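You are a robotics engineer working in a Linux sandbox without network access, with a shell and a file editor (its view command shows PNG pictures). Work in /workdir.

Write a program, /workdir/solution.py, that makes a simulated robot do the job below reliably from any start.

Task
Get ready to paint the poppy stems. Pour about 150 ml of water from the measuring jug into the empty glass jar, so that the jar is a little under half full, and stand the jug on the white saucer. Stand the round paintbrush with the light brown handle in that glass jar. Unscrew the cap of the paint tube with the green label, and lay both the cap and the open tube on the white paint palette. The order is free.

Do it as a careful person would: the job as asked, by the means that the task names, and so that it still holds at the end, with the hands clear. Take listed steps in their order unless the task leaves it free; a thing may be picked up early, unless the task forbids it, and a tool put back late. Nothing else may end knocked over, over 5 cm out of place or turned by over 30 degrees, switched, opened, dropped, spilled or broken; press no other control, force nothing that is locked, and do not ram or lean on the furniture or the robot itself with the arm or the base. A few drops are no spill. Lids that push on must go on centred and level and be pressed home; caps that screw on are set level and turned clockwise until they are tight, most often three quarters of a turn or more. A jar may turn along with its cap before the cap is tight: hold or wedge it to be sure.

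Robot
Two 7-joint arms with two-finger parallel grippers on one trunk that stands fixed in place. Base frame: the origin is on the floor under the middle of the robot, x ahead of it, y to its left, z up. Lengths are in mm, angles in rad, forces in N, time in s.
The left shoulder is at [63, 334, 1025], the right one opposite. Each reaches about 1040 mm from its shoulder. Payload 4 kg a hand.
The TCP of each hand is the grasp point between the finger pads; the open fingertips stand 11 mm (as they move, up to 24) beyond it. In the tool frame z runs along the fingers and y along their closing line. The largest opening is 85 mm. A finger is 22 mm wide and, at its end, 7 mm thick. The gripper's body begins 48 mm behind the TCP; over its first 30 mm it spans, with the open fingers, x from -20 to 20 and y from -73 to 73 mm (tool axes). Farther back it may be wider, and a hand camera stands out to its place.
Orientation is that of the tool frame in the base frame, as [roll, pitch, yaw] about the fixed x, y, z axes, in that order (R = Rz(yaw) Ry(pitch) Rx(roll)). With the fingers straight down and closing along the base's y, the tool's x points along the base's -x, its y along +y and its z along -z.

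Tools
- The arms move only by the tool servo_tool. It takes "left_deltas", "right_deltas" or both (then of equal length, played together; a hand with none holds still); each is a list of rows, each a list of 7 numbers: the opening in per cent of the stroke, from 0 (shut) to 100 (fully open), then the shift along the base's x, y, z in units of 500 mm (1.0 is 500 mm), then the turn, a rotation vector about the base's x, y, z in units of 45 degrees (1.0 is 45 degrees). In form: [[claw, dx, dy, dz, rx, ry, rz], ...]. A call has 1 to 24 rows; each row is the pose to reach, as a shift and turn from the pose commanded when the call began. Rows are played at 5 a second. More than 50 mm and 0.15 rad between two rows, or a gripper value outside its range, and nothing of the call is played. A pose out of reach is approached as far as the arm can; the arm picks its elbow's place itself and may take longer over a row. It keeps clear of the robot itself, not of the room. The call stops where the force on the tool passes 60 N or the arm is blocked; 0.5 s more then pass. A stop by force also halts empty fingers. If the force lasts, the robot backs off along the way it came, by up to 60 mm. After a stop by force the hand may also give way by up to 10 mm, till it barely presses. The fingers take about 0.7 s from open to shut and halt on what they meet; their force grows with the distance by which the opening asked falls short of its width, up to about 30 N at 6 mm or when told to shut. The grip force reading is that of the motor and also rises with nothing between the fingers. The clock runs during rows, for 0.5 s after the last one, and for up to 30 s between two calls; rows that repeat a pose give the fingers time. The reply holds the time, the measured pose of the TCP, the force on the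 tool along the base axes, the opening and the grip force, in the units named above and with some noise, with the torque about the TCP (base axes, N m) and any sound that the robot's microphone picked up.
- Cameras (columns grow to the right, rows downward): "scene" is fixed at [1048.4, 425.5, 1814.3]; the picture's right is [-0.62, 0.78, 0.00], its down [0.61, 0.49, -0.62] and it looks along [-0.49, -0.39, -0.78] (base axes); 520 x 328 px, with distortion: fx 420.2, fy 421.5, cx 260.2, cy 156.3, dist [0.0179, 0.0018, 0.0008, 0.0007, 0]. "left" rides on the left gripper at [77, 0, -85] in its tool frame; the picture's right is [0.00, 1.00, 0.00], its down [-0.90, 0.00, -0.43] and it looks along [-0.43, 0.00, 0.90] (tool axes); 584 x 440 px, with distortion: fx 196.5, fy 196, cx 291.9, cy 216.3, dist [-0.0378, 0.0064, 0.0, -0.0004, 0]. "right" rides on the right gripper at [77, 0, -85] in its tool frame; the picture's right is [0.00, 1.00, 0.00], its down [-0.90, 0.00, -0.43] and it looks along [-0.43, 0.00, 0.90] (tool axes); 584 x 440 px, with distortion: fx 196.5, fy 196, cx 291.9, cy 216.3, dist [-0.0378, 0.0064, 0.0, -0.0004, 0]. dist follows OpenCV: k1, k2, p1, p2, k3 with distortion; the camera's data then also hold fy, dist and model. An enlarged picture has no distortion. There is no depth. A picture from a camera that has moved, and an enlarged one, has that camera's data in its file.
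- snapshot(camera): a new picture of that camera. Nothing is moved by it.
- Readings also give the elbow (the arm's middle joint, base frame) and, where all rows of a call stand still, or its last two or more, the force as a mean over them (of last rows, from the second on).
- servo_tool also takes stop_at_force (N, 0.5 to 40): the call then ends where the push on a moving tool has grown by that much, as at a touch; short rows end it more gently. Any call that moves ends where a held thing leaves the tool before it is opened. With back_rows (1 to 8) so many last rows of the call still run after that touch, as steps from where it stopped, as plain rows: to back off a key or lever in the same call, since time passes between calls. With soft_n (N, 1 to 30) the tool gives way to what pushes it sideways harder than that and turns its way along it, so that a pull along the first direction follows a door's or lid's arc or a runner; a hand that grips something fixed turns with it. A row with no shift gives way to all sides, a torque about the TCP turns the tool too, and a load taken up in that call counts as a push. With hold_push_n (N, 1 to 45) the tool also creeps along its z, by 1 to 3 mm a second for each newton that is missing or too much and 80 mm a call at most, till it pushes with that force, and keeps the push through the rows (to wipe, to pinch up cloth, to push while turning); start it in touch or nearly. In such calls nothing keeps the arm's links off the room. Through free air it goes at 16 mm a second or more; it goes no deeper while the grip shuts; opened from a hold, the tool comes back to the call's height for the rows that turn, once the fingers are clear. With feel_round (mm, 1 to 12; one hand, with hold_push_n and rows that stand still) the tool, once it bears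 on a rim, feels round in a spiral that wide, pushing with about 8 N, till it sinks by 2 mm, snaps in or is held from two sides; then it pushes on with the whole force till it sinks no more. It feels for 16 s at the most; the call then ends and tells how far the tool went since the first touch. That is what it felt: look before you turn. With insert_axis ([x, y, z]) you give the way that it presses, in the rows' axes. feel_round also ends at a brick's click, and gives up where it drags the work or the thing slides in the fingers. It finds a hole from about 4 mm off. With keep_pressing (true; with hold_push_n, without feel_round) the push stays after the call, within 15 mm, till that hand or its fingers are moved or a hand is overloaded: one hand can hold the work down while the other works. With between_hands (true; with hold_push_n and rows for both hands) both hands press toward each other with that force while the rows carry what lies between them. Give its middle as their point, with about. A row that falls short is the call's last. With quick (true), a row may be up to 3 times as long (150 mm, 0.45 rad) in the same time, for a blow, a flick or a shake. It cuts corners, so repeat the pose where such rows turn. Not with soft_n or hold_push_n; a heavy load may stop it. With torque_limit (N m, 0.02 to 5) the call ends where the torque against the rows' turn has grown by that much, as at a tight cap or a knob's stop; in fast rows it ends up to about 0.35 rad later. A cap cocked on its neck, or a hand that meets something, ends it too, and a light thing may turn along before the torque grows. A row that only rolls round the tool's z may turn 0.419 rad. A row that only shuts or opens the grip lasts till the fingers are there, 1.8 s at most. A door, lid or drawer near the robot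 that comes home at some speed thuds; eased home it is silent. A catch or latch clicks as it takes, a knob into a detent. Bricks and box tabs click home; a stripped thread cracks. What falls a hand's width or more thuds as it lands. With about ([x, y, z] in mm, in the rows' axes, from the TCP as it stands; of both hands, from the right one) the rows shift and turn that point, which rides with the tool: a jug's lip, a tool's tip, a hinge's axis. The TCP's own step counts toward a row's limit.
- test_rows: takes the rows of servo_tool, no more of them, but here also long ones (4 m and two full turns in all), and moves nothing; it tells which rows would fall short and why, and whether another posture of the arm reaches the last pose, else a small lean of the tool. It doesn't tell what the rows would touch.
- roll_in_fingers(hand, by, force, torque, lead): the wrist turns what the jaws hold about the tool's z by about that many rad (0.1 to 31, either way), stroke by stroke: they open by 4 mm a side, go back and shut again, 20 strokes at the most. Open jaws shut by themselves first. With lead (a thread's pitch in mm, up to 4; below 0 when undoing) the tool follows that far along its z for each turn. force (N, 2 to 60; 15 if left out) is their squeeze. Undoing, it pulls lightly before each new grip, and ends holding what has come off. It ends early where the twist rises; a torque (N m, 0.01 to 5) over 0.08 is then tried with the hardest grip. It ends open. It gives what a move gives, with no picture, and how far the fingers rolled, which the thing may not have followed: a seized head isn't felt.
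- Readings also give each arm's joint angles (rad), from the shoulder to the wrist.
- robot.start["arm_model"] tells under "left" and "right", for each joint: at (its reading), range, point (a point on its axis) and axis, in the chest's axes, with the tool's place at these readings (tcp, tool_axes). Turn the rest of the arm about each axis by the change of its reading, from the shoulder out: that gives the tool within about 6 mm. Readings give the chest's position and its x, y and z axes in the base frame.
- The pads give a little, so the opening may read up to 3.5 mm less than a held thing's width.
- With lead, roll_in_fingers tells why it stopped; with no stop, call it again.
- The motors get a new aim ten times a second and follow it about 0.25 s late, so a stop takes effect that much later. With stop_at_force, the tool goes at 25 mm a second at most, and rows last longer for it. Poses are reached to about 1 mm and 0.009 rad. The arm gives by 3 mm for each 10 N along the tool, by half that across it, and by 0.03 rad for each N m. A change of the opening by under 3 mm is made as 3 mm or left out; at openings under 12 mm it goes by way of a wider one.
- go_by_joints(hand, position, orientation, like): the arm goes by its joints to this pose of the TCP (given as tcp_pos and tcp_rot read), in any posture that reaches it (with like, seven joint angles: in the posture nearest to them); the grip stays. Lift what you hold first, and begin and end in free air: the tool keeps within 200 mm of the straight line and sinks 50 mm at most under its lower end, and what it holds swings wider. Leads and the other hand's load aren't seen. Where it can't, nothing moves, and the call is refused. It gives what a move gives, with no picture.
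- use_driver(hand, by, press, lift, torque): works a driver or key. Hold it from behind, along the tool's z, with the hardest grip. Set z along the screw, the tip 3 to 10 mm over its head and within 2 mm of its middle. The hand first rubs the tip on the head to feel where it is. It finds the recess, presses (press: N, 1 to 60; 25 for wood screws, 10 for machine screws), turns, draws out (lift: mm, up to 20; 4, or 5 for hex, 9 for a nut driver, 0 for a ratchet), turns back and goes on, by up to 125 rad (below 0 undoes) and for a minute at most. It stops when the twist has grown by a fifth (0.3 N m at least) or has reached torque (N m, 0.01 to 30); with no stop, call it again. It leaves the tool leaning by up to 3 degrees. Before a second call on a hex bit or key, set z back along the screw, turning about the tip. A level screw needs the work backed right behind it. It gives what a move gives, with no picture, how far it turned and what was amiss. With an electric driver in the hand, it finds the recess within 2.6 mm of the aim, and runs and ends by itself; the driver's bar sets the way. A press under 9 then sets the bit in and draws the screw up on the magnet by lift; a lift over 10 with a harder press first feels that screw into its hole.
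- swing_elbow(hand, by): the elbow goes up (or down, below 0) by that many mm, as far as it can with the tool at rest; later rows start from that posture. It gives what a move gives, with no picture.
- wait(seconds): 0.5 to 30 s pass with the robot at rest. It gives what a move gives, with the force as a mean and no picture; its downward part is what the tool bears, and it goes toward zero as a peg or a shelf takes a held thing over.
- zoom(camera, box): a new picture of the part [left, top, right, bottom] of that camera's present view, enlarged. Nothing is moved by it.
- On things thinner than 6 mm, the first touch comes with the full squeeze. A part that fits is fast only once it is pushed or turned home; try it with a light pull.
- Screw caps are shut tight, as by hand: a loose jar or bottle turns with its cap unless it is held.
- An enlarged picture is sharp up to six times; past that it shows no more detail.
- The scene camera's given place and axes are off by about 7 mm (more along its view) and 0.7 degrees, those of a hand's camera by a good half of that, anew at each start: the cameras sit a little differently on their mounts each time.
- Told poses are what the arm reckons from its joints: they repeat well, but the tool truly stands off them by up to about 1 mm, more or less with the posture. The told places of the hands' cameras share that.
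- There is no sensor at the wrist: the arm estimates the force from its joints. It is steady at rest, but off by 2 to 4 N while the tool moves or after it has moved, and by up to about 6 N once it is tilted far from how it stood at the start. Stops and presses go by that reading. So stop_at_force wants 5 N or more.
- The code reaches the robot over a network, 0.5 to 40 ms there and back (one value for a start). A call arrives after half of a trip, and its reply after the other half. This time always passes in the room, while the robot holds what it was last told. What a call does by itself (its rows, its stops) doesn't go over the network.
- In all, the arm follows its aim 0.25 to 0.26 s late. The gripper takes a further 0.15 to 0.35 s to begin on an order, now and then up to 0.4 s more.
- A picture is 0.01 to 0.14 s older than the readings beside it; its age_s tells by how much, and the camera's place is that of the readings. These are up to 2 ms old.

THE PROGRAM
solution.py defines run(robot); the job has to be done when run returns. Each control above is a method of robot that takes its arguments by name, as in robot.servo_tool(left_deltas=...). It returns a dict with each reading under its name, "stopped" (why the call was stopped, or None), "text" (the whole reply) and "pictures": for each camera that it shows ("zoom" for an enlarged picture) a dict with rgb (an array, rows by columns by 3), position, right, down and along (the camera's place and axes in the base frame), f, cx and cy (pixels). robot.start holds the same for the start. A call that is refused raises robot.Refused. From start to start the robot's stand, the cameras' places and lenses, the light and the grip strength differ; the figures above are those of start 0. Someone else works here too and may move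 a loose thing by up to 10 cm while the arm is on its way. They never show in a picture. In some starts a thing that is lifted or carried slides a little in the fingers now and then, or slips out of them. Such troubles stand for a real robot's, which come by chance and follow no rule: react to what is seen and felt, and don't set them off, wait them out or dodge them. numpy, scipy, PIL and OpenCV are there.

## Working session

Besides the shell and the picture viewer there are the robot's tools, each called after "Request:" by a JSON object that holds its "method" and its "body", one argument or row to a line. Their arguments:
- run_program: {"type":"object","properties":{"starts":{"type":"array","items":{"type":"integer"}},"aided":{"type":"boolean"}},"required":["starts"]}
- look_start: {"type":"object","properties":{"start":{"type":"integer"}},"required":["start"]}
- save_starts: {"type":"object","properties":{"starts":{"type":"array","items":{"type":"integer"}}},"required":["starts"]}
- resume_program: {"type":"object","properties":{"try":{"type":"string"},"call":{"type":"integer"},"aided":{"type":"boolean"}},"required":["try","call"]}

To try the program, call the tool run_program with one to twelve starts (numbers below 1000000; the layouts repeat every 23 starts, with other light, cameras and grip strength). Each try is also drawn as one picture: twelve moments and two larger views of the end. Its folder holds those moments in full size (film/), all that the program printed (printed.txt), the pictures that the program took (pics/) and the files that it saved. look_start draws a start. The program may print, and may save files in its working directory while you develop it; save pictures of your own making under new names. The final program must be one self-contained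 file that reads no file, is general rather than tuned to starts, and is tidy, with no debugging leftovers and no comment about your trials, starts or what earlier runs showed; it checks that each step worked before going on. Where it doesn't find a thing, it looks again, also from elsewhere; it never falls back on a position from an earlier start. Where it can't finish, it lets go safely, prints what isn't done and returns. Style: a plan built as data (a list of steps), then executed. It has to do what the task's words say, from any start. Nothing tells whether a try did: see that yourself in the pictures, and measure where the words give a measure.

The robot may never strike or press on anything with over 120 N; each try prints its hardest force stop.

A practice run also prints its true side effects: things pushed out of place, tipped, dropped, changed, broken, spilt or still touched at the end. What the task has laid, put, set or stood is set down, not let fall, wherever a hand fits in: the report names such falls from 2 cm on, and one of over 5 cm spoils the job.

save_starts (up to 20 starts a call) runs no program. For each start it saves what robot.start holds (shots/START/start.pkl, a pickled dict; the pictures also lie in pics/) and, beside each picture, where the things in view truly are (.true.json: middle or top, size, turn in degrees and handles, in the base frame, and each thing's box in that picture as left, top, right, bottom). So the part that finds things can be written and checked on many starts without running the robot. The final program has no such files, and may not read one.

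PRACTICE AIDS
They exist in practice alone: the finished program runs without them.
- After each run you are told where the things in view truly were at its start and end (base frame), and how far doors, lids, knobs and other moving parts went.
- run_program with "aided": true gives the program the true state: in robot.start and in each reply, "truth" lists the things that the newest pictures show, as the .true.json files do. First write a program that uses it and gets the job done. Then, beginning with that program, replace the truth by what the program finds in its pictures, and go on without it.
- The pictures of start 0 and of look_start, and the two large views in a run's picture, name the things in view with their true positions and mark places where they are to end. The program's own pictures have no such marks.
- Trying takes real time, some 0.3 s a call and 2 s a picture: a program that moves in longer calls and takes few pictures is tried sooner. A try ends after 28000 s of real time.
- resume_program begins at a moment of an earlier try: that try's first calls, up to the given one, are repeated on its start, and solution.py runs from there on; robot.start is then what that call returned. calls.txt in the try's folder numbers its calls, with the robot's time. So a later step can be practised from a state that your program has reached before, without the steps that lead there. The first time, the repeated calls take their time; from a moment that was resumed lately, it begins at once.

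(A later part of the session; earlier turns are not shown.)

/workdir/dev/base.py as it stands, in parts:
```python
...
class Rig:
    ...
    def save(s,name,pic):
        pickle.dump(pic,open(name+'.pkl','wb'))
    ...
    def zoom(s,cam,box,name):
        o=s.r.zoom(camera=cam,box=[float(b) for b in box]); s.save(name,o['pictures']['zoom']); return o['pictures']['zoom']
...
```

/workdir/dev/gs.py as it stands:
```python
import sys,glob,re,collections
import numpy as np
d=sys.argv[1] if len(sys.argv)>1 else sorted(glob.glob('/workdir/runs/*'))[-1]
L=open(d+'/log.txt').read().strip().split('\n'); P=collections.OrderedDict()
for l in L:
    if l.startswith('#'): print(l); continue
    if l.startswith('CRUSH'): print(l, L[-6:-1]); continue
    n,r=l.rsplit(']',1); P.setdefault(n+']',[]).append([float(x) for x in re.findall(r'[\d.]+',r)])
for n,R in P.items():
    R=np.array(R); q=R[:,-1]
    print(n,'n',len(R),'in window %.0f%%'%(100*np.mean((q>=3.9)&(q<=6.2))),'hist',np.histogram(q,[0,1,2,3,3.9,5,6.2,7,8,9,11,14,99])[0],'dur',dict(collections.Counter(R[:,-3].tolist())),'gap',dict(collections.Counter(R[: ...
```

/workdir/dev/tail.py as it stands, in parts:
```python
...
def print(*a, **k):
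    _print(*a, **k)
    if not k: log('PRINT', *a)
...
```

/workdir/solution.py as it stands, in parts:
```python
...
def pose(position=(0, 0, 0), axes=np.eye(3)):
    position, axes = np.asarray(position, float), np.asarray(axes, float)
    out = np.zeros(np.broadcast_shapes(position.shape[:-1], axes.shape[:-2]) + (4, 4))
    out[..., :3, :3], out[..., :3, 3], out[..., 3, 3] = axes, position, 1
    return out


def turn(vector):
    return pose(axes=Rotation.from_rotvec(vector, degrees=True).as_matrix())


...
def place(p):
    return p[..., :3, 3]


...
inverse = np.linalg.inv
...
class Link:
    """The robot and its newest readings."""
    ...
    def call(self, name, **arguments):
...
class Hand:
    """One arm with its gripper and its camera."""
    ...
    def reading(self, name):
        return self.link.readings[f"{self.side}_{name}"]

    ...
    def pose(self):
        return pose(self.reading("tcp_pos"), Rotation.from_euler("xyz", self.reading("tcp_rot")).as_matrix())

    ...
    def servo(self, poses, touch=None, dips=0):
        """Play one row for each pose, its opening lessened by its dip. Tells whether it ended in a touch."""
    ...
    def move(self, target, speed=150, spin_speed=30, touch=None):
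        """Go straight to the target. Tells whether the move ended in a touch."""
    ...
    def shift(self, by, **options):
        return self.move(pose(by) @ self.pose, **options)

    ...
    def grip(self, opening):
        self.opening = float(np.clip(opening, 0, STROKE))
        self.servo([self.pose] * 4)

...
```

```bash
cd /workdir && for d in 056 057 058 059; do echo "== $d"; cut -c1-330 runs/${d}_start79135/printed.txt | head -24; done; echo == 060; cat runs/060_start79135/log.txt; echo == 071; awk 'NR<=1 || 1' runs/071_start511111/log.txt | cut -c1-60 | paste - - - - - - | cut -c1-260; cat dev/x_drag.py
```

```text
== 056
tcp [ 460.  -133.8  776.7] 32.0
  t 264.7 ask 26 None gap 26.0 sq 0.0 [459.9, -134.0, 780.9] [2.9, -0.7, -1.1] None
  t 266.1 ask 20 (1.5, 1.5, 0, 0) gap 20.0 sq 3.3 [459.9, -133.5, 777.1] [3.0, -0.5, 1.8] None
  t 267.2 ask 26 None gap 25.6 sq 0.0 [459.8, -134.6, 780.2] [3.2, -0.7, -0.9] None
  t 268.9 ask 20 (np.float64(1.9), np.float64(1.9), 0, 0) gap 19.6 sq 5.6 [460.1, -133.3, 779.4] [2.1, -0.8, 4.5] None
== 057
266.9 gap 20.0 sq 0.0 [459.5, -134.2, 776.3] [3.5, -0.6, -1.0] None
t: 266.9
left_tcp_pos: [440.8, 435.1, 1099.8]
left_tcp_rot: [3.141, 0.001, 2.098]
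left_force: [0.1, -0.9, -0.1]
left_torque: [0.28, 0.16, -0.26]
left_finger_gap: 85.2
left_finger_force: 0.1
left_joint angles: [-0.201, 0.194, 0.093, 1.468, -0.019, 1.48, -1.805]
left_elbow: [138.8, 351.1, 1438.0]
right_tcp_pos: [459.5, -134.2, 776.3]
right_tcp_rot: [-3.138, -0.349, 1.588]
right_force: [3.5, -0.6, -1.0]
right_torque: [-0.08, 0.39, 0.2]
right_finger_gap: 20.0
right_finger_force: 0.0
right_joint angles: [0.066, 0.714, -0.216, 1.97, -0.482, 0.443, 1.796]
right_elbow: [334.0, -317.1, 1343.9]
right jo
== 058
273.0 gap 20.8 sq 0.0 [459.6, -133.8, 776.7] [3.0, 0.6, -0.6] None
t: 273.0
left_tcp_pos: [440.8, 435.1, 1099.8]
left_tcp_rot: [3.141, 0.001, 2.098]
left_force: [0.0, -0.6, -0.1]
left_torque: [0.24, 0.13, -0.27]
left_finger_gap: 85.2
left_finger_force: 0.1
left_joint angles: [-0.201, 0.194, 0.093, 1.468, -0.019, 1.48, -1.805]
left_elbow: [138.8, 351.1, 1438.0]
right_tcp_pos: [459.6, -133.8, 776.7]
right_tcp_rot: [-3.14, -0.349, 1.586]
right_force: [3.0, 0.6, -0.6]
right_torque: [-0.27, 0.45, 0.16]
right_finger_gap: 20.8
right_finger_force: 0.0
right_joint angles: [0.065, 0.714, -0.22, 1.97, -0.478, 0.442, 1.792]
right_elbow: [334.0, -318.1, 1343.9]
right join
== 059
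281.9 gap 19.6 sq 0.0 [460.4, -134.0, 776.8] [1.7, -1.4, -1.3] None
t: 281.9
left_tcp_pos: [440.8, 435.1, 1099.8]
left_tcp_rot: [3.141, 0.001, 2.098]
left_force: [0.1, -0.9, 0.1]
left_torque: [0.25, 0.16, -0.21]
left_finger_gap: 85.2
left_finger_force: 0.1
left_joint angles: [-0.201, 0.194, 0.093, 1.468, -0.019, 1.48, -1.805]
left_elbow: [138.8, 351.1, 1438.0]
right_tcp_pos: [460.4, -134.0, 776.8]
right_tcp_rot: [-3.14, -0.349, 1.588]
right_force: [1.7, -1.4, -1.3]
right_torque: [0.1, 0.27, 0.03]
right_finger_gap: 19.6
right_finger_force: 0.0
right_joint angles: [0.063, 0.714, -0.222, 1.969, -0.473, 0.442, 1.787]
right_elbow: [334.0, -318.1, 1343.9]
right join
== 060
[[17, 20, 20, 20]] 1.7s 19.6/8.3 
[[17, 20, 20, 20]] 1.3s 20.0/0.2 
[[17, 20, 20, 20]] 1.4s 20.0/0.2 
[[17, 20, 20, 20]] 1.3s 20.0/0.3 
[[17, 20, 20, 20]] 1.4s 20.0/0.1 
[[17, 20, 20, 20]] 1.4s 20.0/0.1 
[[17, 20, 20, 20]] 1.3s 20.0/0.1 
[[17, 20, 20, 20]] 1.4s 20.0/0.0 
[[17, 20, 20, 20]] 1.3s 20.0/0.1 
[[17, 20, 20, 20]] 1.3s 20.0/0.1 
[[17, 20, 20, 20]] 1.3s 19.6/0.1 
[[17, 20, 20, 20]] 1.3s 19.6/0.0 
[[17, 20, 20, 20]] 1.4s 19.6/0.0 
[[17, 20, 20, 20]] 1.3s 20.4/0.1 
[[17, 20, 20, 20]] 1.4s 20.4/0.2 
[[17, 20, 20, 20]] 1.3s 20.4/0.1 
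[[17, 20, 20, 20]] 1.4s 20.4/0.1 
[[17, 20, 20, 20]] 1.3s 20.4/0.0 
[[17, 20, 20, 20]] 1.3s 20.4/0.1 
== 071
[23, 1] 1.9s 22.8/0.1/0.2	[23, 1] 2.1s 22.8/0.0/0.6	[23, 1] 1.9s 22.8/0.1/1.0	[23, 1] 1.9s 22.8/0.1/-0.2	[23, 1] 2.0s 22.8/0.1/0.5	[23, 1] 2.0s 22.8/0.1/0.0
[23, 0] 2.0s 22.8/0.1/1.5	[23, 0] 2.0s 22.8/0.1/-0.9	[23, 0] 1.9s 22.8/0.0/1.4	[23, 0] 1.9s 22.8/0.0/-0.2	[23, 0] 2.0s 22.8/0.1/1.3	[23, 0] 2.0s 22.8/0.0/0.6
[23, -1] 2.1s 22.8/0.2/2.7	[23, -1] 1.9s 23.1/0.2/3.2	[23, -1] 1.9s 23.1/0.0/2.8	[23, -1] 2.1s 23.1/0.7/1.4	[23, -1] 1.9s 23.1/0.1/-0.4	[23, -1] 1.9s 23.1/0.1/0.9
[23, -2] 2.4s 23.1/0.1/2.2	[23, -2] 1.9s 23.1/0.6/4.3	[23, -2] 2.0s 23.1/0.8/1.8	[23, -2] 1.9s 23.1/0.3/2.1	[23, -2] 1.9s 23.8/0.0/4.3	[23, -2] 1.9s 23.8/0.1/2.9
[23, -3] 2.3s 23.1/0.1/6.7	[23, -3] 1.9s 23.1/0.1/5.7	[23, -3] 2.0s 23.1/0.0/4.6	[23, -3] 2.4s 23.1/0.1/4.0	[23, -3] 1.9s 23.8/0.0/6.1	[23, -3] 2.1s 23.8/0.5/4.6
[22, 1] 2.3s 22.4/0.1/-1.5	[22, 1] 2.4s 22.4/0.0/-0.1	[22, 1] 2.4s 22.4/0.1/-0.1	[22, 1] 2.1s 22.4/0.0/0.0	[22, 1] 2.3s 22.4/0.0/0.4	[22, 1] 2.3s 22.4/0.0/0.4
[22, 0] 2.3s 22.4/0.1/0.2	[22, 0] 2.5s 22.4/0.0/1.0	[22, 0] 2.1s 22.4/0.0/0.2	[22, 0] 2.4s 22.4/0.0/0.0	[22, 0] 2.3s 22.4/0.4/0.2	[22, 0] 2.2s 22.4/0.0/-0.5
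[22, -1] 2.8s 22.8/0.1/2.0	[22, -1] 1.9s 21.4/0.0/1.3	[22, -1] 2.0s 21.4/0.7/1.4	[22, -1] 2.0s 21.4/0.2/2.0	[22, -1] 2.5s 20.1/3.6/4.2	[22, -1] 2.1s 22.1/0.1/-0.1
[22, -2] 1.9s 22.1/0.0/4.8	[22, -2] 2.0s 22.1/0.8/2.5	[22, -2] 2.3s 22.4/0.4/3.5	[22, -2] 2.3s 22.4/0.8/2.5	[22, -2] 2.3s 22.4/0.4/2.4	[22, -2] 2.3s 22.4/0.3/3.7
[22, -3] 2.5s 22.4/1.0/4.5	[22, -3] 2.8s 22.8/0.0/6.2	[22, -3] 2.0s 22.1/0.4/3.9	[22, -3] 2.0s 22.1/0.7/5.5	[22, -3] 1.9s 22.1/0.5/4.7	[22, -3] 1.9s 22.1/1.0/5.5
[21, 1] 2.3s 21.1/0.0/0.1	[21, 1] 2.3s 21.1/0.1/0.6	[21, 1] 2.5s 21.1/0.0/1.9	[21, 1] 2.1s 21.1/0.1/1.7	[21, 1] 2.4s 21.1/0.1/0.8	[21, 1] 2.4s 21.1/0.2/0.3
[21, 0] 2.4s 21.1/0.1/-0.4	[21, 0] 2.4s 21.1/0.1/0.2	[21, 0] 2.2s 21.1/0.0/0.8	[21, 0] 2.2s 21.1/0.1/0.9	[21, 0] 2.1s 21.1/0.0/0.8	[21, 0] 2.1s 21.1/0.1/0.7
[21, -1] 2.2s 21.1/0.0/0.8	[21, -1] 2.3s 21.1/0.1/0.6	[21, -1] 2.3s 21.1/0.0/1.6	[21, -1] 2.3s 21.1/0.0/0.2	[21, -1] 2.1s 21.1/0.1/1.4	[21, -1] 2.3s 21.1/0.9/3.0
[21, -2] 2.5s 21.1/0.4/2.3	[21, -2] 2.1s 21.4/1.0/2.7	[21, -2] 2.3s 21.4/0.5/4.7	[21, -2] 2.3s 20.5/8.7/5.8	[21, -2] 2.1s 20.8/0.4/3.9	[21, -2] 2.2s 20.8/1.1/2.6
[21, -3] 2.3s 21.1/0.4/5.8	[21, -3] 3.0s 21.4/0.0/4.1	[21, -3] 3.0s 19.5/5.5/7.5	[21, -3] 2.2s 21.1/0.8/4.7	[21, -3] 2.1s 21.1/0.0/3.8	[21, -3] 2.8s 21.4/0.1/7.7
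[20, 1] 2.3s 19.5/0.1/0.1	[20, 1] 2.4s 19.5/0.5/1.6	[20, 1] 2.3s 19.5/0.4/0.7	[20, 1] 2.4s 19.5/0.0/0.5	[20, 1] 2.1s 20.1/0.3/0.7	[20, 1] 2.1s 20.1/0.0/1.1
[20, 0] 2.2s 20.1/0.0/0.5	[20, 0] 2.4s 20.1/0.1/1.5	[20, 0] 2.4s 20.1/0.1/-0.3	[20, 0] 2.3s 20.1/0.2/1.1	[20, 0] 2.6s 20.1/0.0/1.1	[20, 0] 2.5s 20.1/0.1/0.9
[20, -1] 2.1s 20.1/0.2/4.0	[20, -1] 2.4s 20.1/0.4/0.5	[20, -1] 2.4s 20.1/0.0/1.3	[20, -1] 2.4s 20.1/0.0/1.0	[20, -1] 2.4s 20.1/0.2/1.7	[20, -1] 2.2s 20.1/0.2/1.3
[20, -2] 2.3s 20.1/0.4/4.9	[20, -2] 2.1s 20.1/0.7/3.1	[20, -2] 2.3s 19.1/10.8/3.6	[20, -2] 2.3s 19.5/0.6/2.3	[20, -2] 2.3s 19.5/0.3/2.2	[20, -2] 2.3s 20.1/1.0/3.9
[20, -3] 2.3s 20.1/0.5/5.2	[20, -3] 2.3s 19.5/12.1/6.4	[20, -3] 2.4s 19.1/11.5/6.9	[20, -3] 2.3s 20.5/0.0/5.3	[20, -3] 2.4s 20.5/0.6/5.2	[20, -3] 2.1s 19.5/1.1/4.9
[17, 1] 2.3s 19.1/11.5/-0.2					


def run(robot):
    link = Link(robot); out = open('log.txt', 'w')
    h = Hand.__new__(Hand); h.link, h.side = link, 'right'; h.opening = h.gap
    def go(rises, asks):
        h.opening = 0
        try: h.servo([pose(z * Z) @ grasp for z in rises], dips=[-a for a in asks])
        except Failed as e: print('#', e, file=out)
    grasp = h.pose
    for ask, low, n in PROTO:
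        for k in range(n):
            go([4] * 3, [26] * 3); t0 = link.readings['t']
            go([low + 1, low, low, low, low + .3, low, low], [26, 26, 26, ask, ask, ask, ask])
            print([ask, low], f"{link.readings['t'] - t0:.1f}s {h.gap}/{h.squeeze}/{h.reading('force')[2]}", file=out, flush=True)
```

```bash
cd /workdir && grep -n -A22 "def pinch" dev/final_v1.py; sed -n 1,3p runs/063_start511111/calls.txt | cut -c1-200; sed -n 94,106p runs/063_start511111/calls.txt | cut -c1-260; ls runs | grep 79135
```

```text
702:    def pinch(self, width, lightest, firmest):
703-        """Close on a soft thing with a light squeeze.
704-
705-        An opening that stays under the thing's width is followed up with more force, so the
706-        fingers dip under it only for a moment, while the hand comes down its last millimetres.
707-        """
708-        grasp, dip = self.pose, 1.5
709-        for _ in range(10):
710-            self.opening = width + 6
711-            self.servo([pose(4 * Z) @ grasp] * 3)
712-            self.opening = width
713-            self.servo([pose(rise * Z) @ grasp for rise in (3, 2, 1, 0)], dips=(dip, dip, 0, 0))
714-            self.opening = self.gap
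715-            if lightest <= self.squeeze <= firmest:
716-                return
717-            dip = np.clip(dip + (0.4 if self.squeeze < lightest else -0.4), 1, 3)
718-        raise Failed(f"no light grip came about: {self.squeeze} N at {self.gap} mm")
719-
720-    def take(self, thing, hold):
721-        self.load, self.hold, self.taken, self.width, self.secure = thing, hold, hold, self.gap, True
722-
723-    def has(self, thing):
724-        return self.load is thing and self.secure
1 8.7 s go_by_joints
2 16.4 s go_by_joints
3 16.4 s zoom
94 232.1 s zoom
95 233.5 s servo_tool
96 235.2 s servo_tool
97 237.9 s servo_tool
98 238.8 s servo_tool
99 239.9 s servo_tool
100 242.3 s servo_tool
101 243.5 s servo_tool
102 245.3 s servo_tool
103 246.4 s servo_tool
104 248.2 s servo_tool
105 249.4 s servo_tool
106 251.2 s servo_tool
055_start79135
056_start79135
057_start79135
058_start79135
059_start79135
060_start79135
061_start79135
062_start79135
070_start79135
```

```bash
cd /workdir && cat > dev/x_thr.py <<'E'


def run(robot):
    link = Link(robot); out = open('log.txt', 'w')
    h = Hand.__new__(Hand); h.link, h.side = link, 'right'; h.opening = h.gap
    h.shift(1.0 * Z)
    for ask in np.arange(19, 10, -0.5):
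      for rep in range(2):
        h.grip(23); t0 = link.readings['t']
        h.grip(ask); dt = link.readings['t'] - t0; a = h.gap, h.squeeze
        link.call('wait', seconds=1.5)
        print(ask, f"{dt:.1f}s", a, (h.gap, h.squeeze), file=out, flush=True)
        if h.squeeze < 1 and ask < 18: print('CRUSHED', file=out); return
E
(cat src/*.py; cat dev/x_thr.py) > solution.py; python3 -m py_compile solution.py
```

```text
(no output)
```

Request:
{"method": "resume_program", "body": {
  "try": "063_start511111",
  "call": 98,
  "aided": true
}}

```text
start 511111: the program crashed; ended at 253 s after 9 calls; force stops 0; side effects: tube green broken; picture: runs/077_start511111/film.png
truly, at the start (base frame, mm): measuring jug middle [530.0, -295.0, 822.0], turned -90.0 degrees; glass jar middle [590.0, -160.0, 802.0], turned -90.0 degrees; saucer middle [730.0, -410.0, 760.0], turned -90.0 degrees; round paintbrush middle [528.0, -26.0, 769.0], turned 168.0 degrees; sap green paint tube middle [461.0, -143.0, 757.0], turned 1.0 degrees; paint palette middle [467.0, 366.0, 765.0], turned -84.0 degrees; poppy page middle [539.0, 69.0, 765.0], turned to -0.0 degrees (shut 0.0, open 160.0); sketchbook middle [533.0, 80.0, 761.0], turned -61.0 degrees; tube cap middle [460.0, -104.0, 759.0], turned 1.0 degrees
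truly, at the end (base frame, mm): measuring jug middle [722.0, -399.0, 834.0], turned 131.0 degrees; glass jar middle [590.0, -160.0, 802.0], turned -90.0 degrees; saucer middle [731.0, -410.0, 760.0], turned -91.0 degrees; round paintbrush middle [528.0, -26.0, 769.0], turned 168.0 degrees; sap green paint tube middle [463.0, -142.0, 757.0], turned 3.0 degrees; paint palette middle [467.0, 366.0, 765.0], turned -84.0 degrees; tube cap middle [461.0, -104.0, 759.0], turned 3.0 degrees; poppy page middle [539.0, 69.0, 765.0], turned to -0.0 degrees (shut 0.0, open 160.0); sketchbook middle [533.0, 80.0, 761.0], turned -61.0 degrees; poppy study card middle [700.0, -230.0, 750.0], turned -86.0 degrees; palette lid middle [466.0, 362.0, 754.0], turned -84.0 degrees; deep yellow paint tube middle [757.0, 77.0, 755.0], turned -75.0 degrees; lemon yellow paint tube middle [752.0, 94.0, 757.0], turned -80.0 degrees; blank watercolour card middle [830.0, -240.0, 750.0], turned -93.0 degrees; tube cap middle [754.0, 133.0, 760.0], turned 97.0 degrees; violet paint tube middle [712.0, 175.0, 760.0], turned 6.0 degrees
truly, parts that move: poppy page turns from 0 (shut) to 160 (open) degrees: -0 at the start, -0 to -0 on the way, -0 at the end
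Traceback (most recent call last):
  File "solution.py", line 1395, in run
    h.grip(ask); dt = link.readings['t'] - t0; a = h.gap, h.squeeze
    ~~~~~~^^^^^
  File "solution.py", line 701, in grip
    self.servo([self.pose] * 4)
    ~~~~~~~~~~^^^^^^^^^^^^^^^^^
  File "solution.py", line 667, in servo
    raise Failed(stopped.split(";")[0])
<run_path>.Failed: stopped in row 4 (right hand): the held thing left the tool
```

```bash
cd /workdir && cp dev/final_v2.py solution.py; cat runs/077_start511111/log.txt; tail -10 runs/077_start511111/calls.txt; cat runs/077_start511111/printed.txt | head
```

```text
19.0 1.4s (20.1, 2.6) (20.1, 2.3)
19.0 1.3s (20.1, 3.5) (20.1, 4.1)
98 238.8 s servo_tool
99 239.7 s servo_tool
100 241.4 s servo_tool
101 242.8 s servo_tool
102 244.8 s wait
103 246.1 s servo_tool
104 247.4 s servo_tool
105 249.4 s wait
106 250.7 s servo_tool
107 252.5 s servo_tool
Traceback (most recent call last):
  File "solution.py", line 1395, in run
    h.grip(ask); dt = link.readings['t'] - t0; a = h.gap, h.squeeze
    ~~~~~~^^^^^
  File "solution.py", line 701, in grip
    self.servo([self.pose] * 4)
```

```bash
cd /workdir && cat > dev/x_late.py <<'E'


def run(robot):
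    link = Link(robot); out = open('log.txt', 'w'); rng = np.random.default_rng(SEED)
    h = Hand.__new__(Hand); h.link, h.side = link, 'right'; h.opening = h.gap
    def go(poses, asks):
        h.opening = 0
        try: h.servo(poses, dips=[-a for a in asks])
        except Failed as e: print('#', e, file=out)
    def truth():
        t = [t for t in link.call('zoom', camera='right', box=[200, 200, 380, 336])['truth'] if t['name'] == 'sap green paint tube'][0]
        return pose([*t['centre'][:2], 0]) @ turn([0, 0, t['yaw']]), t
    T, t = truth(); rel = inverse(T) @ pose(-BIAS * X) @ h.pose; x0 = t['centre'][0]; k = zeros = 0; base = T @ rel
    for _ in range(ROUNDS):
      for name in PROTO:
        if k % 6 == 0: T, t = truth(); base = T @ rel
        k += 1
        off = rng.uniform(*OFF) * (1 if base[0, 3] < x0 else -1)
        base = pose(off * base[:3, 1] * np.sign(base[0, 1])) @ base
        grasp = base
        go([pose(Z) @ h.pose] * 3 + [grasp] * 2, [32] * 5); t0 = link.readings['t']
        go([pose((len(name) - 1 - i) % 2 * Z) @ grasp for i in range(len(name))], name)
        dt = link.readings['t'] - t0
        print(name, f"{dt:.1f}s {h.gap}/{h.squeeze} {off:.1f} {h.reading('force')[2]} {t['centre']} {t['yaw']}", file=out, flush=True)
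        if dt > 0.2 * len(name) + 1.15 or h.squeeze > 9: print('# long', k, name, round(dt, 1), h.gap, h.squeeze, file=out, flush=True)
        zeros = zeros + 1 if h.squeeze < 0.6 else 0
        if zeros >= 8:
            print('STOP', k, t['centre'], file=out, flush=True); return
E
(cat src/*.py; echo "SEED=4; BIAS=2.4; OFF=(1,4); ROUNDS=400; PROTO=[[18.5]*5+[20.3]]"; cat dev/x_late.py) > solution.py; python3 -m py_compile solution.py
```

```text
(no output)
```

Request:
{"method": "resume_program", "body": {
  "try": "063_start511111",
  "call": 98,
  "aided": true
}}

```text
start 511111: the program ran to its end; ended at 269 s after 19 calls; force stops 0; side effects: tube green broken; picture: runs/078_start511111/film.png
truly, at the start (base frame, mm): measuring jug middle [530.0, -295.0, 822.0], turned -90.0 degrees; glass jar middle [590.0, -160.0, 802.0], turned -90.0 degrees; saucer middle [730.0, -410.0, 760.0], turned -90.0 degrees; round paintbrush middle [528.0, -26.0, 769.0], turned 168.0 degrees; sap green paint tube middle [461.0, -143.0, 757.0], turned 1.0 degrees; paint palette middle [467.0, 366.0, 765.0], turned -84.0 degrees; poppy page middle [539.0, 69.0, 765.0], turned to -0.0 degrees (shut 0.0, open 160.0); sketchbook middle [533.0, 80.0, 761.0], turned -61.0 degrees; tube cap middle [460.0, -104.0, 759.0], turned 1.0 degrees
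truly, at the end (base frame, mm): measuring jug middle [722.0, -399.0, 834.0], turned 131.0 degrees; glass jar middle [590.0, -160.0, 802.0], turned -90.0 degrees; saucer middle [731.0, -410.0, 760.0], turned -91.0 degrees; round paintbrush middle [528.0, -26.0, 769.0], turned 168.0 degrees; sap green paint tube middle [462.0, -142.0, 757.0], turned 2.0 degrees; paint palette middle [467.0, 366.0, 765.0], turned -84.0 degrees; tube cap middle [461.0, -104.0, 759.0], turned 2.0 degrees; poppy page middle [539.0, 69.0, 765.0], turned to -0.0 degrees (shut 0.0, open 160.0); sketchbook middle [533.0, 80.0, 761.0], turned -61.0 degrees; poppy study card middle [700.0, -230.0, 750.0], turned -86.0 degrees; palette lid middle [466.0, 362.0, 754.0], turned -84.0 degrees; deep yellow paint tube middle [757.0, 77.0, 755.0], turned -75.0 degrees; lemon yellow paint tube middle [752.0, 94.0, 757.0], turned -80.0 degrees; blank watercolour card middle [830.0, -240.0, 750.0], turned -93.0 degrees; tube cap middle [754.0, 133.0, 760.0], turned 97.0 degrees; violet paint tube middle [712.0, 175.0, 760.0], turned 6.0 degrees
truly, parts that move: poppy page turns from 0 (shut) to 160 (open) degrees: -0 at the start, -0 to -0 on the way, -0 at the end
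```

```bash
cd /workdir && cp dev/final_v2.py solution.py; cat runs/078_start511111/log.txt
```

```text
[18.5, 18.5, 18.5, 18.5, 18.5, 20.3] 2.2s 20.5/0.1 3.8 0.3 [461.0, -143.0, 757.0] 1.0
[18.5, 18.5, 18.5, 18.5, 18.5, 20.3] 2.2s 21.4/0.1 -2.5 -0.4 [461.0, -143.0, 757.0] 1.0
[18.5, 18.5, 18.5, 18.5, 18.5, 20.3] 2.3s 21.4/0.0 -3.9 0.4 [461.0, -143.0, 757.0] 1.0
[18.5, 18.5, 18.5, 18.5, 18.5, 20.3] 2.2s 21.4/0.1 1.2 0.0 [461.0, -143.0, 757.0] 1.0
[18.5, 18.5, 18.5, 18.5, 18.5, 20.3] 2.5s 21.4/0.2 2.8 0.2 [461.0, -143.0, 757.0] 1.0
# long 5 [18.5, 18.5, 18.5, 18.5, 18.5, 20.3] 2.5 21.4 0.2
[18.5, 18.5, 18.5, 18.5, 18.5, 20.3] 2.2s 21.4/0.1 -2.1 0.5 [461.0, -143.0, 757.0] 1.0
[18.5, 18.5, 18.5, 18.5, 18.5, 20.3] 2.5s 20.5/0.1 3.4 2.7 [460.0, -142.0, 757.0] 0.0
# long 7 [18.5, 18.5, 18.5, 18.5, 18.5, 20.3] 2.5 20.5 0.1
[18.5, 18.5, 18.5, 18.5, 18.5, 20.3] 2.4s 21.4/0.2 -1.5 -0.2 [460.0, -142.0, 757.0] 0.0
# long 8 [18.5, 18.5, 18.5, 18.5, 18.5, 20.3] 2.4 21.4 0.2
STOP 8 [460.0, -142.0, 757.0]
```

```bash
cd /workdir && wc -l dev/e*.py dev/gx*.py dev/gs.py dev/gj.py dev/x_grip.py | tail -22; grep -n -i -E "shoulder|crimp|tail" dev/e*.py dev/gx*.py dev/base.py dev/x_*.py | head -20; for d in runs/00[3-9]* runs/01[0-3]* runs/01[5-9]* runs/020* runs/02[2-9]*; do echo "$d: $(wc -l < $d/calls.txt) calls; $(tail -n 30 $d/solution.py | grep -i -c tube) tube lines; $(head -c 150 $d/printed.txt | head -1)"; done | cut -c1-190
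```

```text
   76 dev/e1.py
  126 dev/e10.py
   19 dev/e2.py
   57 dev/e3.py
   64 dev/e4.py
    6 dev/e5.py
   44 dev/e6.py
  101 dev/e7.py
   16 dev/e8.py
   24 dev/e9.py
    6 dev/ed.py
   10 dev/gx.py
   11 dev/gx2.py
   13 dev/gx3.py
   14 dev/gx4.py
   15 dev/gx5.py
   11 dev/gs.py
   27 dev/gj.py
   19 dev/x_grip.py
  659 total
dev/e1.py:57:    """Lay the closed tube, which the left hand has by its cap, back; it folds flat as its tail lands."""
dev/e1.py:76:sub('/workdir/dev/tail.py',"o['text'][-260:]","o['text'][-90:]")
dev/e2.py:10:    grasp = hand_down(FINGERTIPS * Z, azimuth(place(cap.at) - hand.arm.shoulder))
dev/e4.py:37:    grasp = hand_down(FINGERTIPS * Z, azimuth(place(cap.at) - hand.arm.shoulder))
runs/003_start3:  calls; 0 tube lines; 
runs/004_start3: 15 calls; 1 tube lines; [{'name': 'measuring jug', 'centre': [580.0, -295.0, 822.0], 'size': [173.0, 120.0, 145.0], 'yaw': -90.0, 'tilt': 0, 'foot_top_z': [750.0, 895.0], 'h
runs/005_start3: 13 calls; 0 tube lines; a [-0.9 -0.3 -0.7] [0.935, 0.426, 0.225, 2.04, 0.838, -0.141, 2.286] [167.9, 191.9, 1407.1]
runs/006_start3: 31 calls; 0 tube lines; a [-0.9 -0.3 -0.7] [0.935, 0.426, 0.225, 2.04, 0.838, -0.141, 2.286] [167.9, 191.9, 1407.1]
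runs/007_start1: 24 calls; 0 tube lines; 2.0 None [0.082, 0.279, -0.141, 1.36, 0.037, 1.504, 2.92] [175.1, 326.1, 1430.0]
runs/007_start10: 24 calls; 0 tube lines; 1.9 None [0.066, 0.281, -0.162, 1.356, 0.044, 1.506, 2.915] [175.9, 328.2, 1429.1]
runs/007_start2: 24 calls; 0 tube lines; 2.0 None [0.063, 0.281, -0.168, 1.358, 0.044, 1.506, 2.918] [176.0, 327.9, 1428.9]
runs/007_start3: 24 calls; 0 tube lines; 1.9 None [0.056, 0.283, -0.176, 1.358, 0.047, 1.506, 2.911] [175.9, 329.0, 1429.1]
runs/008_start1: 43 calls; 0 tube lines; 
runs/009_start1: 46 calls; 0 tube lines; 
runs/010_start1: 71 calls; 0 tube lines; STOPPED stopped in row 9 (right hand): the force on the tool changed by as much as was asked; the commanded pose now lies on the row's line, as far a
runs/011_start3: 82 calls; 4 tube lines; 
runs/012_start1: 123 calls; 1 tube lines; 
runs/013_start1: 96 calls; 2 tube lines; 
runs/015_start9: 32 calls; 0 tube lines; take the measuring jug: the fingers closed to 5.1 mm, not on the jug's wall and handle
runs/016_start9: 110 calls; 0 tube lines; check the jug and the jar: the measuring jug was not found
runs/017_start11: 44 calls; 0 tube lines; pour 150 ml into the jar: the jar is not in view
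runs/018_start11: 115 calls; 0 tube lines; jug 172.40382016735543 199.50732441901727 148.16536352492864
runs/019_start11: 89 calls; 0 tube lines; start 218.2 [461.1, -134.7, 775.0] [-0.1, -0.9, 4.2] gap 32.6 0.7 None 
runs/020_start11: 115 calls; 0 tube lines; start 218.2 [461.1, -134.7, 775.0] [-0.1, -0.9, 4.2] gap 32.6 0.7 None
runs/022_start11: 89 calls; 0 tube lines; Traceback (most recent call last):
runs/023_start11: 136 calls; 0 tube lines; 
runs/024_start11: 157 calls; 0 tube lines; 
runs/025_start11: 142 calls; 0 tube lines; 
runs/026_start11: 230 calls; 0 tube lines; 
runs/027_start11: 52 calls; 1 tube lines; [0.5495312213897705, 0.5783782601356506] (array([ 0.35100674, -0.04293923, -1.86968091]), array([-3.04471075, -1.32832314,  1.87715308]))
runs/027_start12: 52 calls; 1 tube lines; [0.5923150777816772, 0.6326018571853638] (array([0.55768576, 0.48979149, 0.3283254 ]), array([-1.45881942, -0.88986172,  1.27497788]))
runs/028_start11: 51 calls; 0 tube lines; 
runs/029_start11: 157 calls; 0 tube lines; bash: runs/003_start3/calls.txt: No such file or directory
tail: cannot open 'runs/003_start3/solution.py' for reading: No such file or directory
head: cannot open 'runs/003_start3/printed.txt' for reading: No such file or directory
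```

```bash
cd /workdir && for d in 019 020 022 023 024; do echo "== $d"; cut -c1-200 runs/${d}_start11/printed.txt | head -30; done; cat dev/gx.py dev/gx3.py dev/gx5.py | cut -c1-220; ls runs/02[345]_start11
```

```text
== 019
start 218.2 [461.1, -134.7, 775.0] [-0.1, -0.9, 4.2] gap 32.6 0.7 None 
0 220.1 [461.2, -134.0, 776.0] [-0.6, -1.6, 6.7] gap 16.3 12.4 None 
1 221.3 [461.0, -134.2, 775.9] [0.2, -1.4, 2.4] gap 17.8 0.2 stopped in row 1 (right hand): the held thing left the tool; the commanded pose is now the measured one 
2 222.0 [461.1, -134.2, 776.0] [0.2, -1.7, 1.7] gap 17.8 0.3 None 
3 222.7 [461.1, -134.1, 776.0] [0.4, -1.5, 1.7] gap 17.8 0.2 None 
4 223.4 [461.1, -134.1, 776.0] [0.3, -1.5, 1.4] gap 17.8 0.0 None 
x 223.4 [461.1, -134.1, 776.0] [0.3, -1.5, 1.4] gap 17.8 0.0 None z of: [5.585, -2.793]|chest position: [0.0, 0.1, 1024.9]|chest axes: [[1.0, 0.0, 0.0], [0.0, 1.0, 0.0], [0.0, 0.0, 1.0]]
== 020
start 218.2 [461.1, -134.7, 775.0] [-0.1, -0.9, 4.2] gap 32.6 0.7 None
up 219.1 [461.0, -134.3, 777.1] [-0.1, -0.7, 0.8] gap 32.6 0.0 None
21 221.3 [460.9, -134.3, 777.1] [0.0, -0.6, 0.8] gap 21.1 0.0 None
21 222.4 [461.0, -134.3, 777.1] [-0.2, -0.6, 0.8] gap 21.1 0.1 None
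20 224.6 [461.0, -134.3, 777.1] [-0.2, -0.5, 0.7] gap 20.4 0.1 None
20 225.8 [461.0, -134.3, 777.1] [-0.2, -0.6, 0.9] gap 20.4 0.1 None
19 228.2 [461.0, -134.3, 777.2] [0.0, -0.6, 1.0] gap 20.0 1.8 None
19 229.3 [461.0, -134.3, 777.2] [0.0, -0.6, 1.0] gap 20.0 2.0 None
18.5 231.7 [460.9, -134.3, 777.2] [-0.2, -0.7, 0.9] gap 20.0 3.5 None
18.5 232.8 [460.9, -134.3, 777.2] [-0.2, -0.7, 0.8] gap 20.0 3.6 None
18 236.1 [460.9, -134.3, 777.3] [0.0, -0.8, 0.8] gap 17.8 0.0 None
18 236.6 [460.9, -134.3, 777.3] [-0.3, -0.7, 0.9] gap 27.4 1.3 stopped in row 1 (right hand): the held thing left the tool; the commanded pose is now the measured one
17.5 239.1 [460.8, -134.3, 777.3] [-0.2, -0.7, 0.8] gap 17.0 0.1 None
17.5 240.2 [460.8, -134.3, 777.3] [-0.2, -0.7, 0.8] gap 17.0 0.0 None
17 242.2 [460.8, -134.3, 777.3] [-0.2, -0.5, 0.6] gap 17.0 0.0 None
17 243.3 [460.8, -134.3, 777.3] [-0.1, -0.7, 1.0] gap 17.0 0.1 None
16.5 245.7 [460.8, -134.3, 777.3] [-0.1, -0.6, 0.8] gap 15.9 0.1 None
16.5 246.8 [460.8, -134.3, 777.3] [-0.2, -0.8, 0.8] gap 15.9 0.1 None
16 249.1 [460.8, -134.3, 777.3] [-0.1, -0.7, 0.6] gap 15.9 0.0 None
16 250.2 [460.8, -134.3, 777.3] [0.0, -0.6, 0.8] gap 15.9 0.1 None
15 252.6 [460.8, -134.3, 777.3] [-0.2, -0.6, 0.7] gap 15.5 1.7 None
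15 253.7 [460.8, -134.3, 777.3] [-0.1, -0.7, 0.7] gap 15.5 1.4 None
== 022
Traceback (most recent call last):
  File "solution.py", line 11, in run
    res.append(f"{o['t']-t0:.2f}:{o['right_finger_gap']}/{o['right_finger_force']}")
                  ~^^^^^
KeyError: 't'
== 023
== 024
def run(robot):
    out=open('log.txt','w')
    def g(w,n=1,dz=0):
        return robot.servo_tool(right_deltas=[[w/.85,0,0,dz/500,0,0,0]]*n)
    g(32,2,3.5)
    for k,(pre,w) in enumerate(PROTO):
        t0=g(pre,3)['t']
        o=g(w); t1=o['t']; r=f"{pre}>{w} {t1-t0:.1f}s {o['right_finger_gap']}/{o['right_finger_force']}"
        o=robot.wait(seconds=0.5); print(r,f"{o['right_finger_gap']}/{o['right_finger_force']}",file=out,flush=True)
        if o['right_finger_gap']<18.8: break
def run(robot):
    out=open('log.txt','w')
    def g(w,n=1,dz=0):
        return robot.servo_tool(right_deltas=[[w/.85,0,0,dz/500,0,0,0]]*n)
    g(32,2,3.5)
    for (pre,ws,n) in PROTO:
        r=f"{pre}>{ws}:"
        for k in range(n):
            t0=g(pre,2)['t']
            o=robot.servo_tool(right_deltas=[[w/.85,0,0,0,0,0,0] for w in ws],left_deltas=[[100,0,0,(10*((i+1)%2))/500,0,0,0] for i in range(len(ws))]); t1=o['t']; r+=f" | {t1-t0:.1f}s {o['right_finger_gap']}/{o['right_f
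            o=g(ws[-1],4); r+=f" {o['right_finger_gap']}/{o['right_finger_force']:.1f}"
            if o['right_finger_gap']<18.8: print(r,file=out,flush=True); return
        print(r,file=out,flush=True)
PROTO=[(1.0,[18.5,18.5,20,20],10),(2,[18.5,18.5,20,20],6),(0.5,[18.5,18.5,20,20],6)]
def run(robot):
    out=open('log.txt','w')
    def g(w,n=1,dz=0):
        return robot.servo_tool(right_deltas=[[w/.85,0,0,dz/500,0,0,0]]*n)
    g(32,2,3.5)
    for (dz,ws,n) in PROTO:
        r=f"{dz}>{ws}:"
        for k in range(n):
            g(26,2)
            t0=g(26,2,4*dz)['t']
            o=robot.servo_tool(right_deltas=[[w/.85,0,0,-dz*(i+1)/500,0,0,0] for i,w in enumerate(ws)]); t1=o['t']; r+=f" | {t1-t0:.1f}s {o['right_finger_gap']}/{o['right_finger_force']:.1f}"
            o=g(o['right_finger_gap'],8); r+=f" {o['right_finger_gap']}/{o['right_finger_force']:.1f}"
            if o['right_finger_gap']<18.8: print(r,file=out,flush=True); return
        print(r,o['right_tcp_pos'],file=out,flush=True)
runs/023_start11:
calls.txt
film
film.png
log.txt
pics
printed.txt
solution.py

runs/024_start11:
calls.txt
film
film.png
log.txt
printed.txt
solution.py

runs/025_start11:
calls.txt
film
film.png
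log.txt
printed.txt
solution.py
```

```bash
cd /workdir && ls runs/063_start511111/pics | sed -n 1,200p | grep png | tr '\n' ' ' | cut -c1-1500; echo; ls runs/063_start500000/pics | grep png | tr '\n' ' ' | cut -c1-1500
```

```text
000_left.png 000_right.png 000_scene.png 005_zoom.png 007_zoom.png 010_zoom.png 012_zoom.png 016_zoom.png 019_zoom.png 021_zoom.png 024_zoom.png 027_zoom.png 030_zoom.png 032_zoom.png 034_zoom.png 038_zoom.png 044_zoom.png 048_zoom.png 051_zoom.png 052_zoom.png 056_zoom.png 057_zoom.png 058_zoom.png 064_zoom.png 065_zoom.png 066_zoom.png 072_zoom.png 073_zoom.png 074_zoom.png 080_zoom.png 081_zoom.png 082_zoom.png 088_zoom.png 089_zoom.png 095_zoom.png 100_zoom.png 107_zoom.png 109_zoom.png 114_zoom.png 154_zoom.png 159_zoom.png 198_zoom.png 202_zoom.png 241_zoom.png 245_zoom.png 284_zoom.png 288_zoom.png 326_zoom.png 330_zoom.png 368_zoom.png 372_zoom.png 382_zoom.png 386_zoom.png 387_zoom.png 389_zoom.png 399_zoom.png 400_zoom.png 402_zoom.png 

000_left.png 000_right.png 000_scene.png 005_zoom.png 007_zoom.png 010_zoom.png 012_zoom.png 016_zoom.png 019_zoom.png 021_zoom.png 024_zoom.png 027_zoom.png 030_zoom.png 032_zoom.png 034_zoom.png 038_zoom.png 044_zoom.png 048_zoom.png 051_zoom.png 052_zoom.png 056_zoom.png 057_zoom.png 058_zoom.png 064_zoom.png 065_zoom.png 066_zoom.png 072_zoom.png 073_zoom.png 074_zoom.png 080_zoom.png 081_zoom.png 082_zoom.png 088_zoom.png 089_zoom.png 095_zoom.png 100_zoom.png 108_zoom.png 111_zoom.png 115_zoom.png 134_zoom.png 135_zoom.png 143_zoom.png 147_zoom.png 156_zoom.png 160_zoom.png 161_zoom.png 166_zoom.png 176_zoom.png 178_zoom.png 182_zoom.png 186_zoom.png 196_zoom.png 201_zoom.png 202_zoom.png 204_zoom.png 214_zoom.png 215_zoom.png 217_zoom.png 220_zoom.png 223_zoom.png 226_zoom.png 228_zoom.png 
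```

```bash
cd /workdir && python3 - <<'E'
from PIL import Image
f=['runs/063_start500000/pics/111_zoom.png','runs/063_start500000/pics/134_zoom.png','runs/063_start500000/pics/135_zoom.png','runs/063_start511111/pics/159_zoom.png']
ims=[Image.open(x).convert('RGB').resize((584,440)) for x in f]
o=Image.new('RGB',(1168,880))
for i,m in enumerate(ims): o.paste(m,(584*(i%2),440*(i//2)))
o.save('v/tube4.png')
E
```

```text
(no output)
```

View /workdir/v/tube4.png

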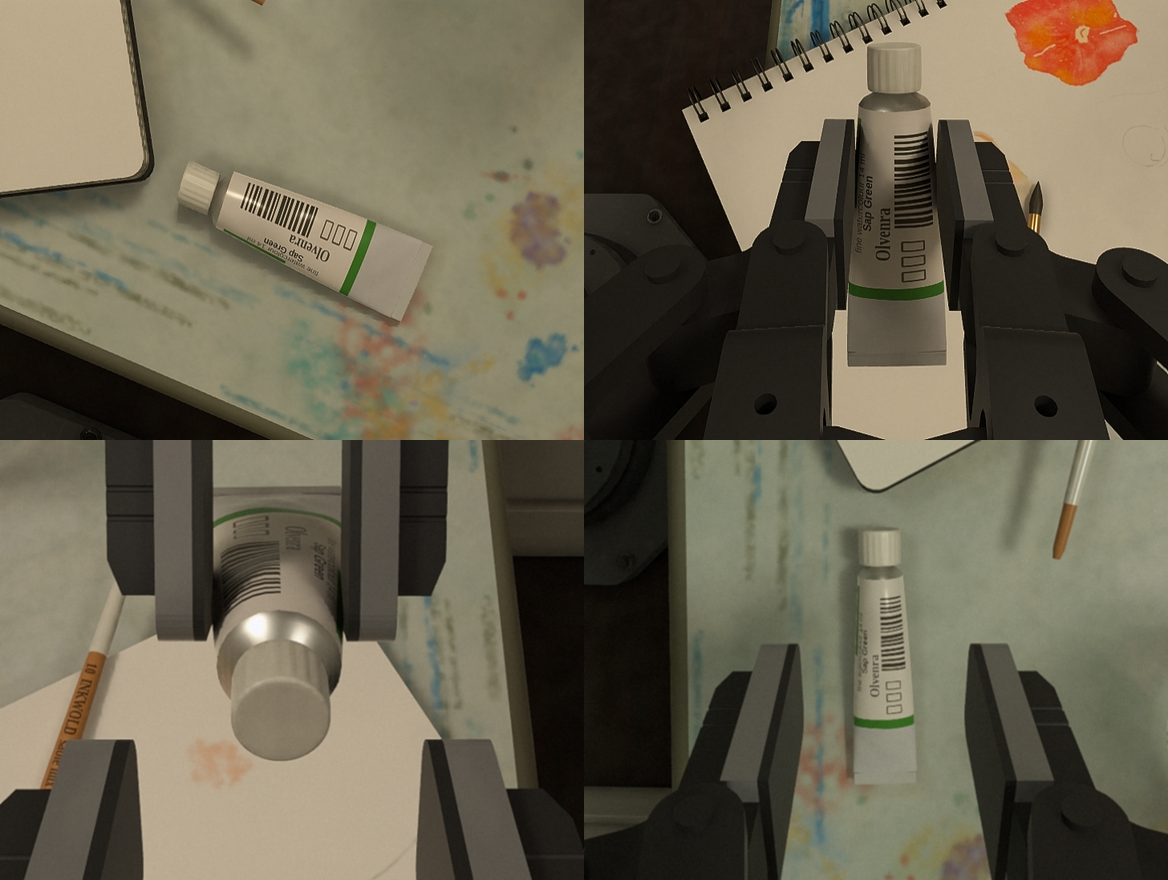

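```bash
cd /workdir && cat > dev/x_crimp.py <<'E'


def run(robot):
    link = Link(robot); out = open('log.txt', 'w')
    h = Hand.__new__(Hand); h.link, h.side = link, 'right'; h.opening = h.gap
    def truth():
        t = [t for t in link.call('zoom', camera='right', box=[150, 120, 430, 331])['truth'] if t['name'] == 'sap green paint tube'][0]
        return t['centre'], t['size'], t['yaw'], t['tilt']
    base = pose((-2.4, 0, 0.5)) @ h.pose
    print(truth(), place(base), file=out)
    for along in ALONG:
        h.grip(34); h.move(pose(along * Y) @ base, speed=60)
        try:
            h.grip(ASK); h.grip(ASK)
        except Failed as e: print(e, file=out)
        print(along, h.gap, h.squeeze, truth(), file=out, flush=True)
E
(cat src/*.py; echo "ASK=0; ALONG=[-62,-60,-58,-56,-54,-52,-50,-45]"; cat dev/x_crimp.py) > solution.py; python3 -m py_compile solution.py
```

```text
(no output)
```

Request:
{"method": "resume_program", "body": {
  "try": "063_start511111",
  "call": 98,
  "aided": true
}}

```text
start 511111: the program ran to its end; ended at 288 s after 41 calls; force stops 0; side effects: tube green is still touched; picture: runs/079_start511111/film.png
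truly, at the start (base frame, mm): measuring jug middle [530.0, -295.0, 822.0], turned -90.0 degrees; glass jar middle [590.0, -160.0, 802.0], turned -90.0 degrees; saucer middle [730.0, -410.0, 760.0], turned -90.0 degrees; round paintbrush middle [528.0, -26.0, 769.0], turned 168.0 degrees; sap green paint tube middle [461.0, -143.0, 757.0], turned 1.0 degrees; paint palette middle [467.0, 366.0, 765.0], turned -84.0 degrees; poppy page middle [539.0, 69.0, 765.0], turned to -0.0 degrees (shut 0.0, open 160.0); sketchbook middle [533.0, 80.0, 761.0], turned -61.0 degrees; tube cap middle [460.0, -104.0, 759.0], turned 1.0 degrees
truly, at the end (base frame, mm): measuring jug middle [722.0, -399.0, 834.0], turned 131.0 degrees; glass jar middle [590.0, -160.0, 802.0], turned -90.0 degrees; saucer middle [731.0, -410.0, 760.0], turned -91.0 degrees; round paintbrush middle [528.0, -26.0, 769.0], turned 168.0 degrees; sap green paint tube middle [458.0, -133.0, 757.0], turned -15.0 degrees; paint palette middle [467.0, 366.0, 765.0], turned -84.0 degrees; tube cap middle [468.0, -96.0, 760.0], turned -15.0 degrees; poppy study card middle [700.0, -230.0, 750.0], turned -86.0 degrees; poppy page middle [539.0, 69.0, 765.0], turned to -0.0 degrees (shut 0.0, open 160.0); sketchbook middle [533.0, 80.0, 761.0], turned -61.0 degrees; palette lid middle [466.0, 362.0, 754.0], turned -84.0 degrees; blank watercolour card middle [830.0, -240.0, 750.0], turned -93.0 degrees; deep yellow paint tube middle [757.0, 77.0, 755.0], turned -75.0 degrees; lemon yellow paint tube middle [752.0, 94.0, 757.0], turned -80.0 degrees; pencil sketch middle [514.0, 641.0, 750.0], its own corners [[397.0, 780.0, 751.0], [422.0, 484.0, 750.0], [631.0, 502.0, 750.0], [606.0, 798.0, 750.0]],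 100% lying open; bamboo slats middle [871.0, -100.0, 757.0], turned to 115.5 degrees (shut 115.0, open 0.0)
truly, parts that move: poppy page turns from 0 (shut) to 160 (open) degrees: -0 at the start, -0 to -0 on the way, -0 at the end; bamboo slats turns from 115 (shut) to 0 (open) degrees: 115.5 at the start, 115.5 to 115.5 on the way, 115.5 at the end
```

```bash
cd /workdir && cp dev/final_v2.py solution.py; cat runs/079_start511111/log.txt; python3 - <<'E'
from PIL import Image
import glob
f=sorted(glob.glob('runs/079_start511111/pics/*zoom.png'))[-8:]
o=Image.new('RGB',(1600,602))
for i,x in enumerate(f): o.paste(Image.open(x).convert('RGB').resize((400,301)),(400*(i%4),301*(i//4)))
o.save('v/crimp.png')
E
```

```text
([461.0, -143.0, 757.0], [25.0, 17.0, 77.0], 1.0, 87) [ 461.  -133.8  777.9]
-62 0.0 33.5 ([461.0, -143.0, 757.0], [25.0, 17.0, 77.0], 1.0, 87)
-60 0.0 34.5 ([461.0, -143.0, 757.0], [25.0, 17.0, 77.0], 1.0, 87)
-58 0.0 35.0 ([457.0, -141.0, 757.0], [25.0, 17.0, 77.0], -14.0, 87)
-56 0.0 34.2 ([456.0, -140.0, 757.0], [25.0, 17.0, 77.0], -17.0, 87)
-54 0.0 34.8 ([457.0, -140.0, 757.0], [25.0, 17.0, 77.0], -14.0, 87)
-52 0.0 34.6 ([457.0, -138.0, 757.0], [25.0, 17.0, 77.0], -13.0, 85)
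-50 0.0 33.9 ([457.0, -136.0, 757.0], [25.0, 17.0, 77.0], -14.0, 86)
stopped in row 4 (right hand): the held thing left the tool
-45 0.0 33.6 ([458.0, -133.0, 757.0], [25.0, 17.0, 77.0], -15.0, 84)
```

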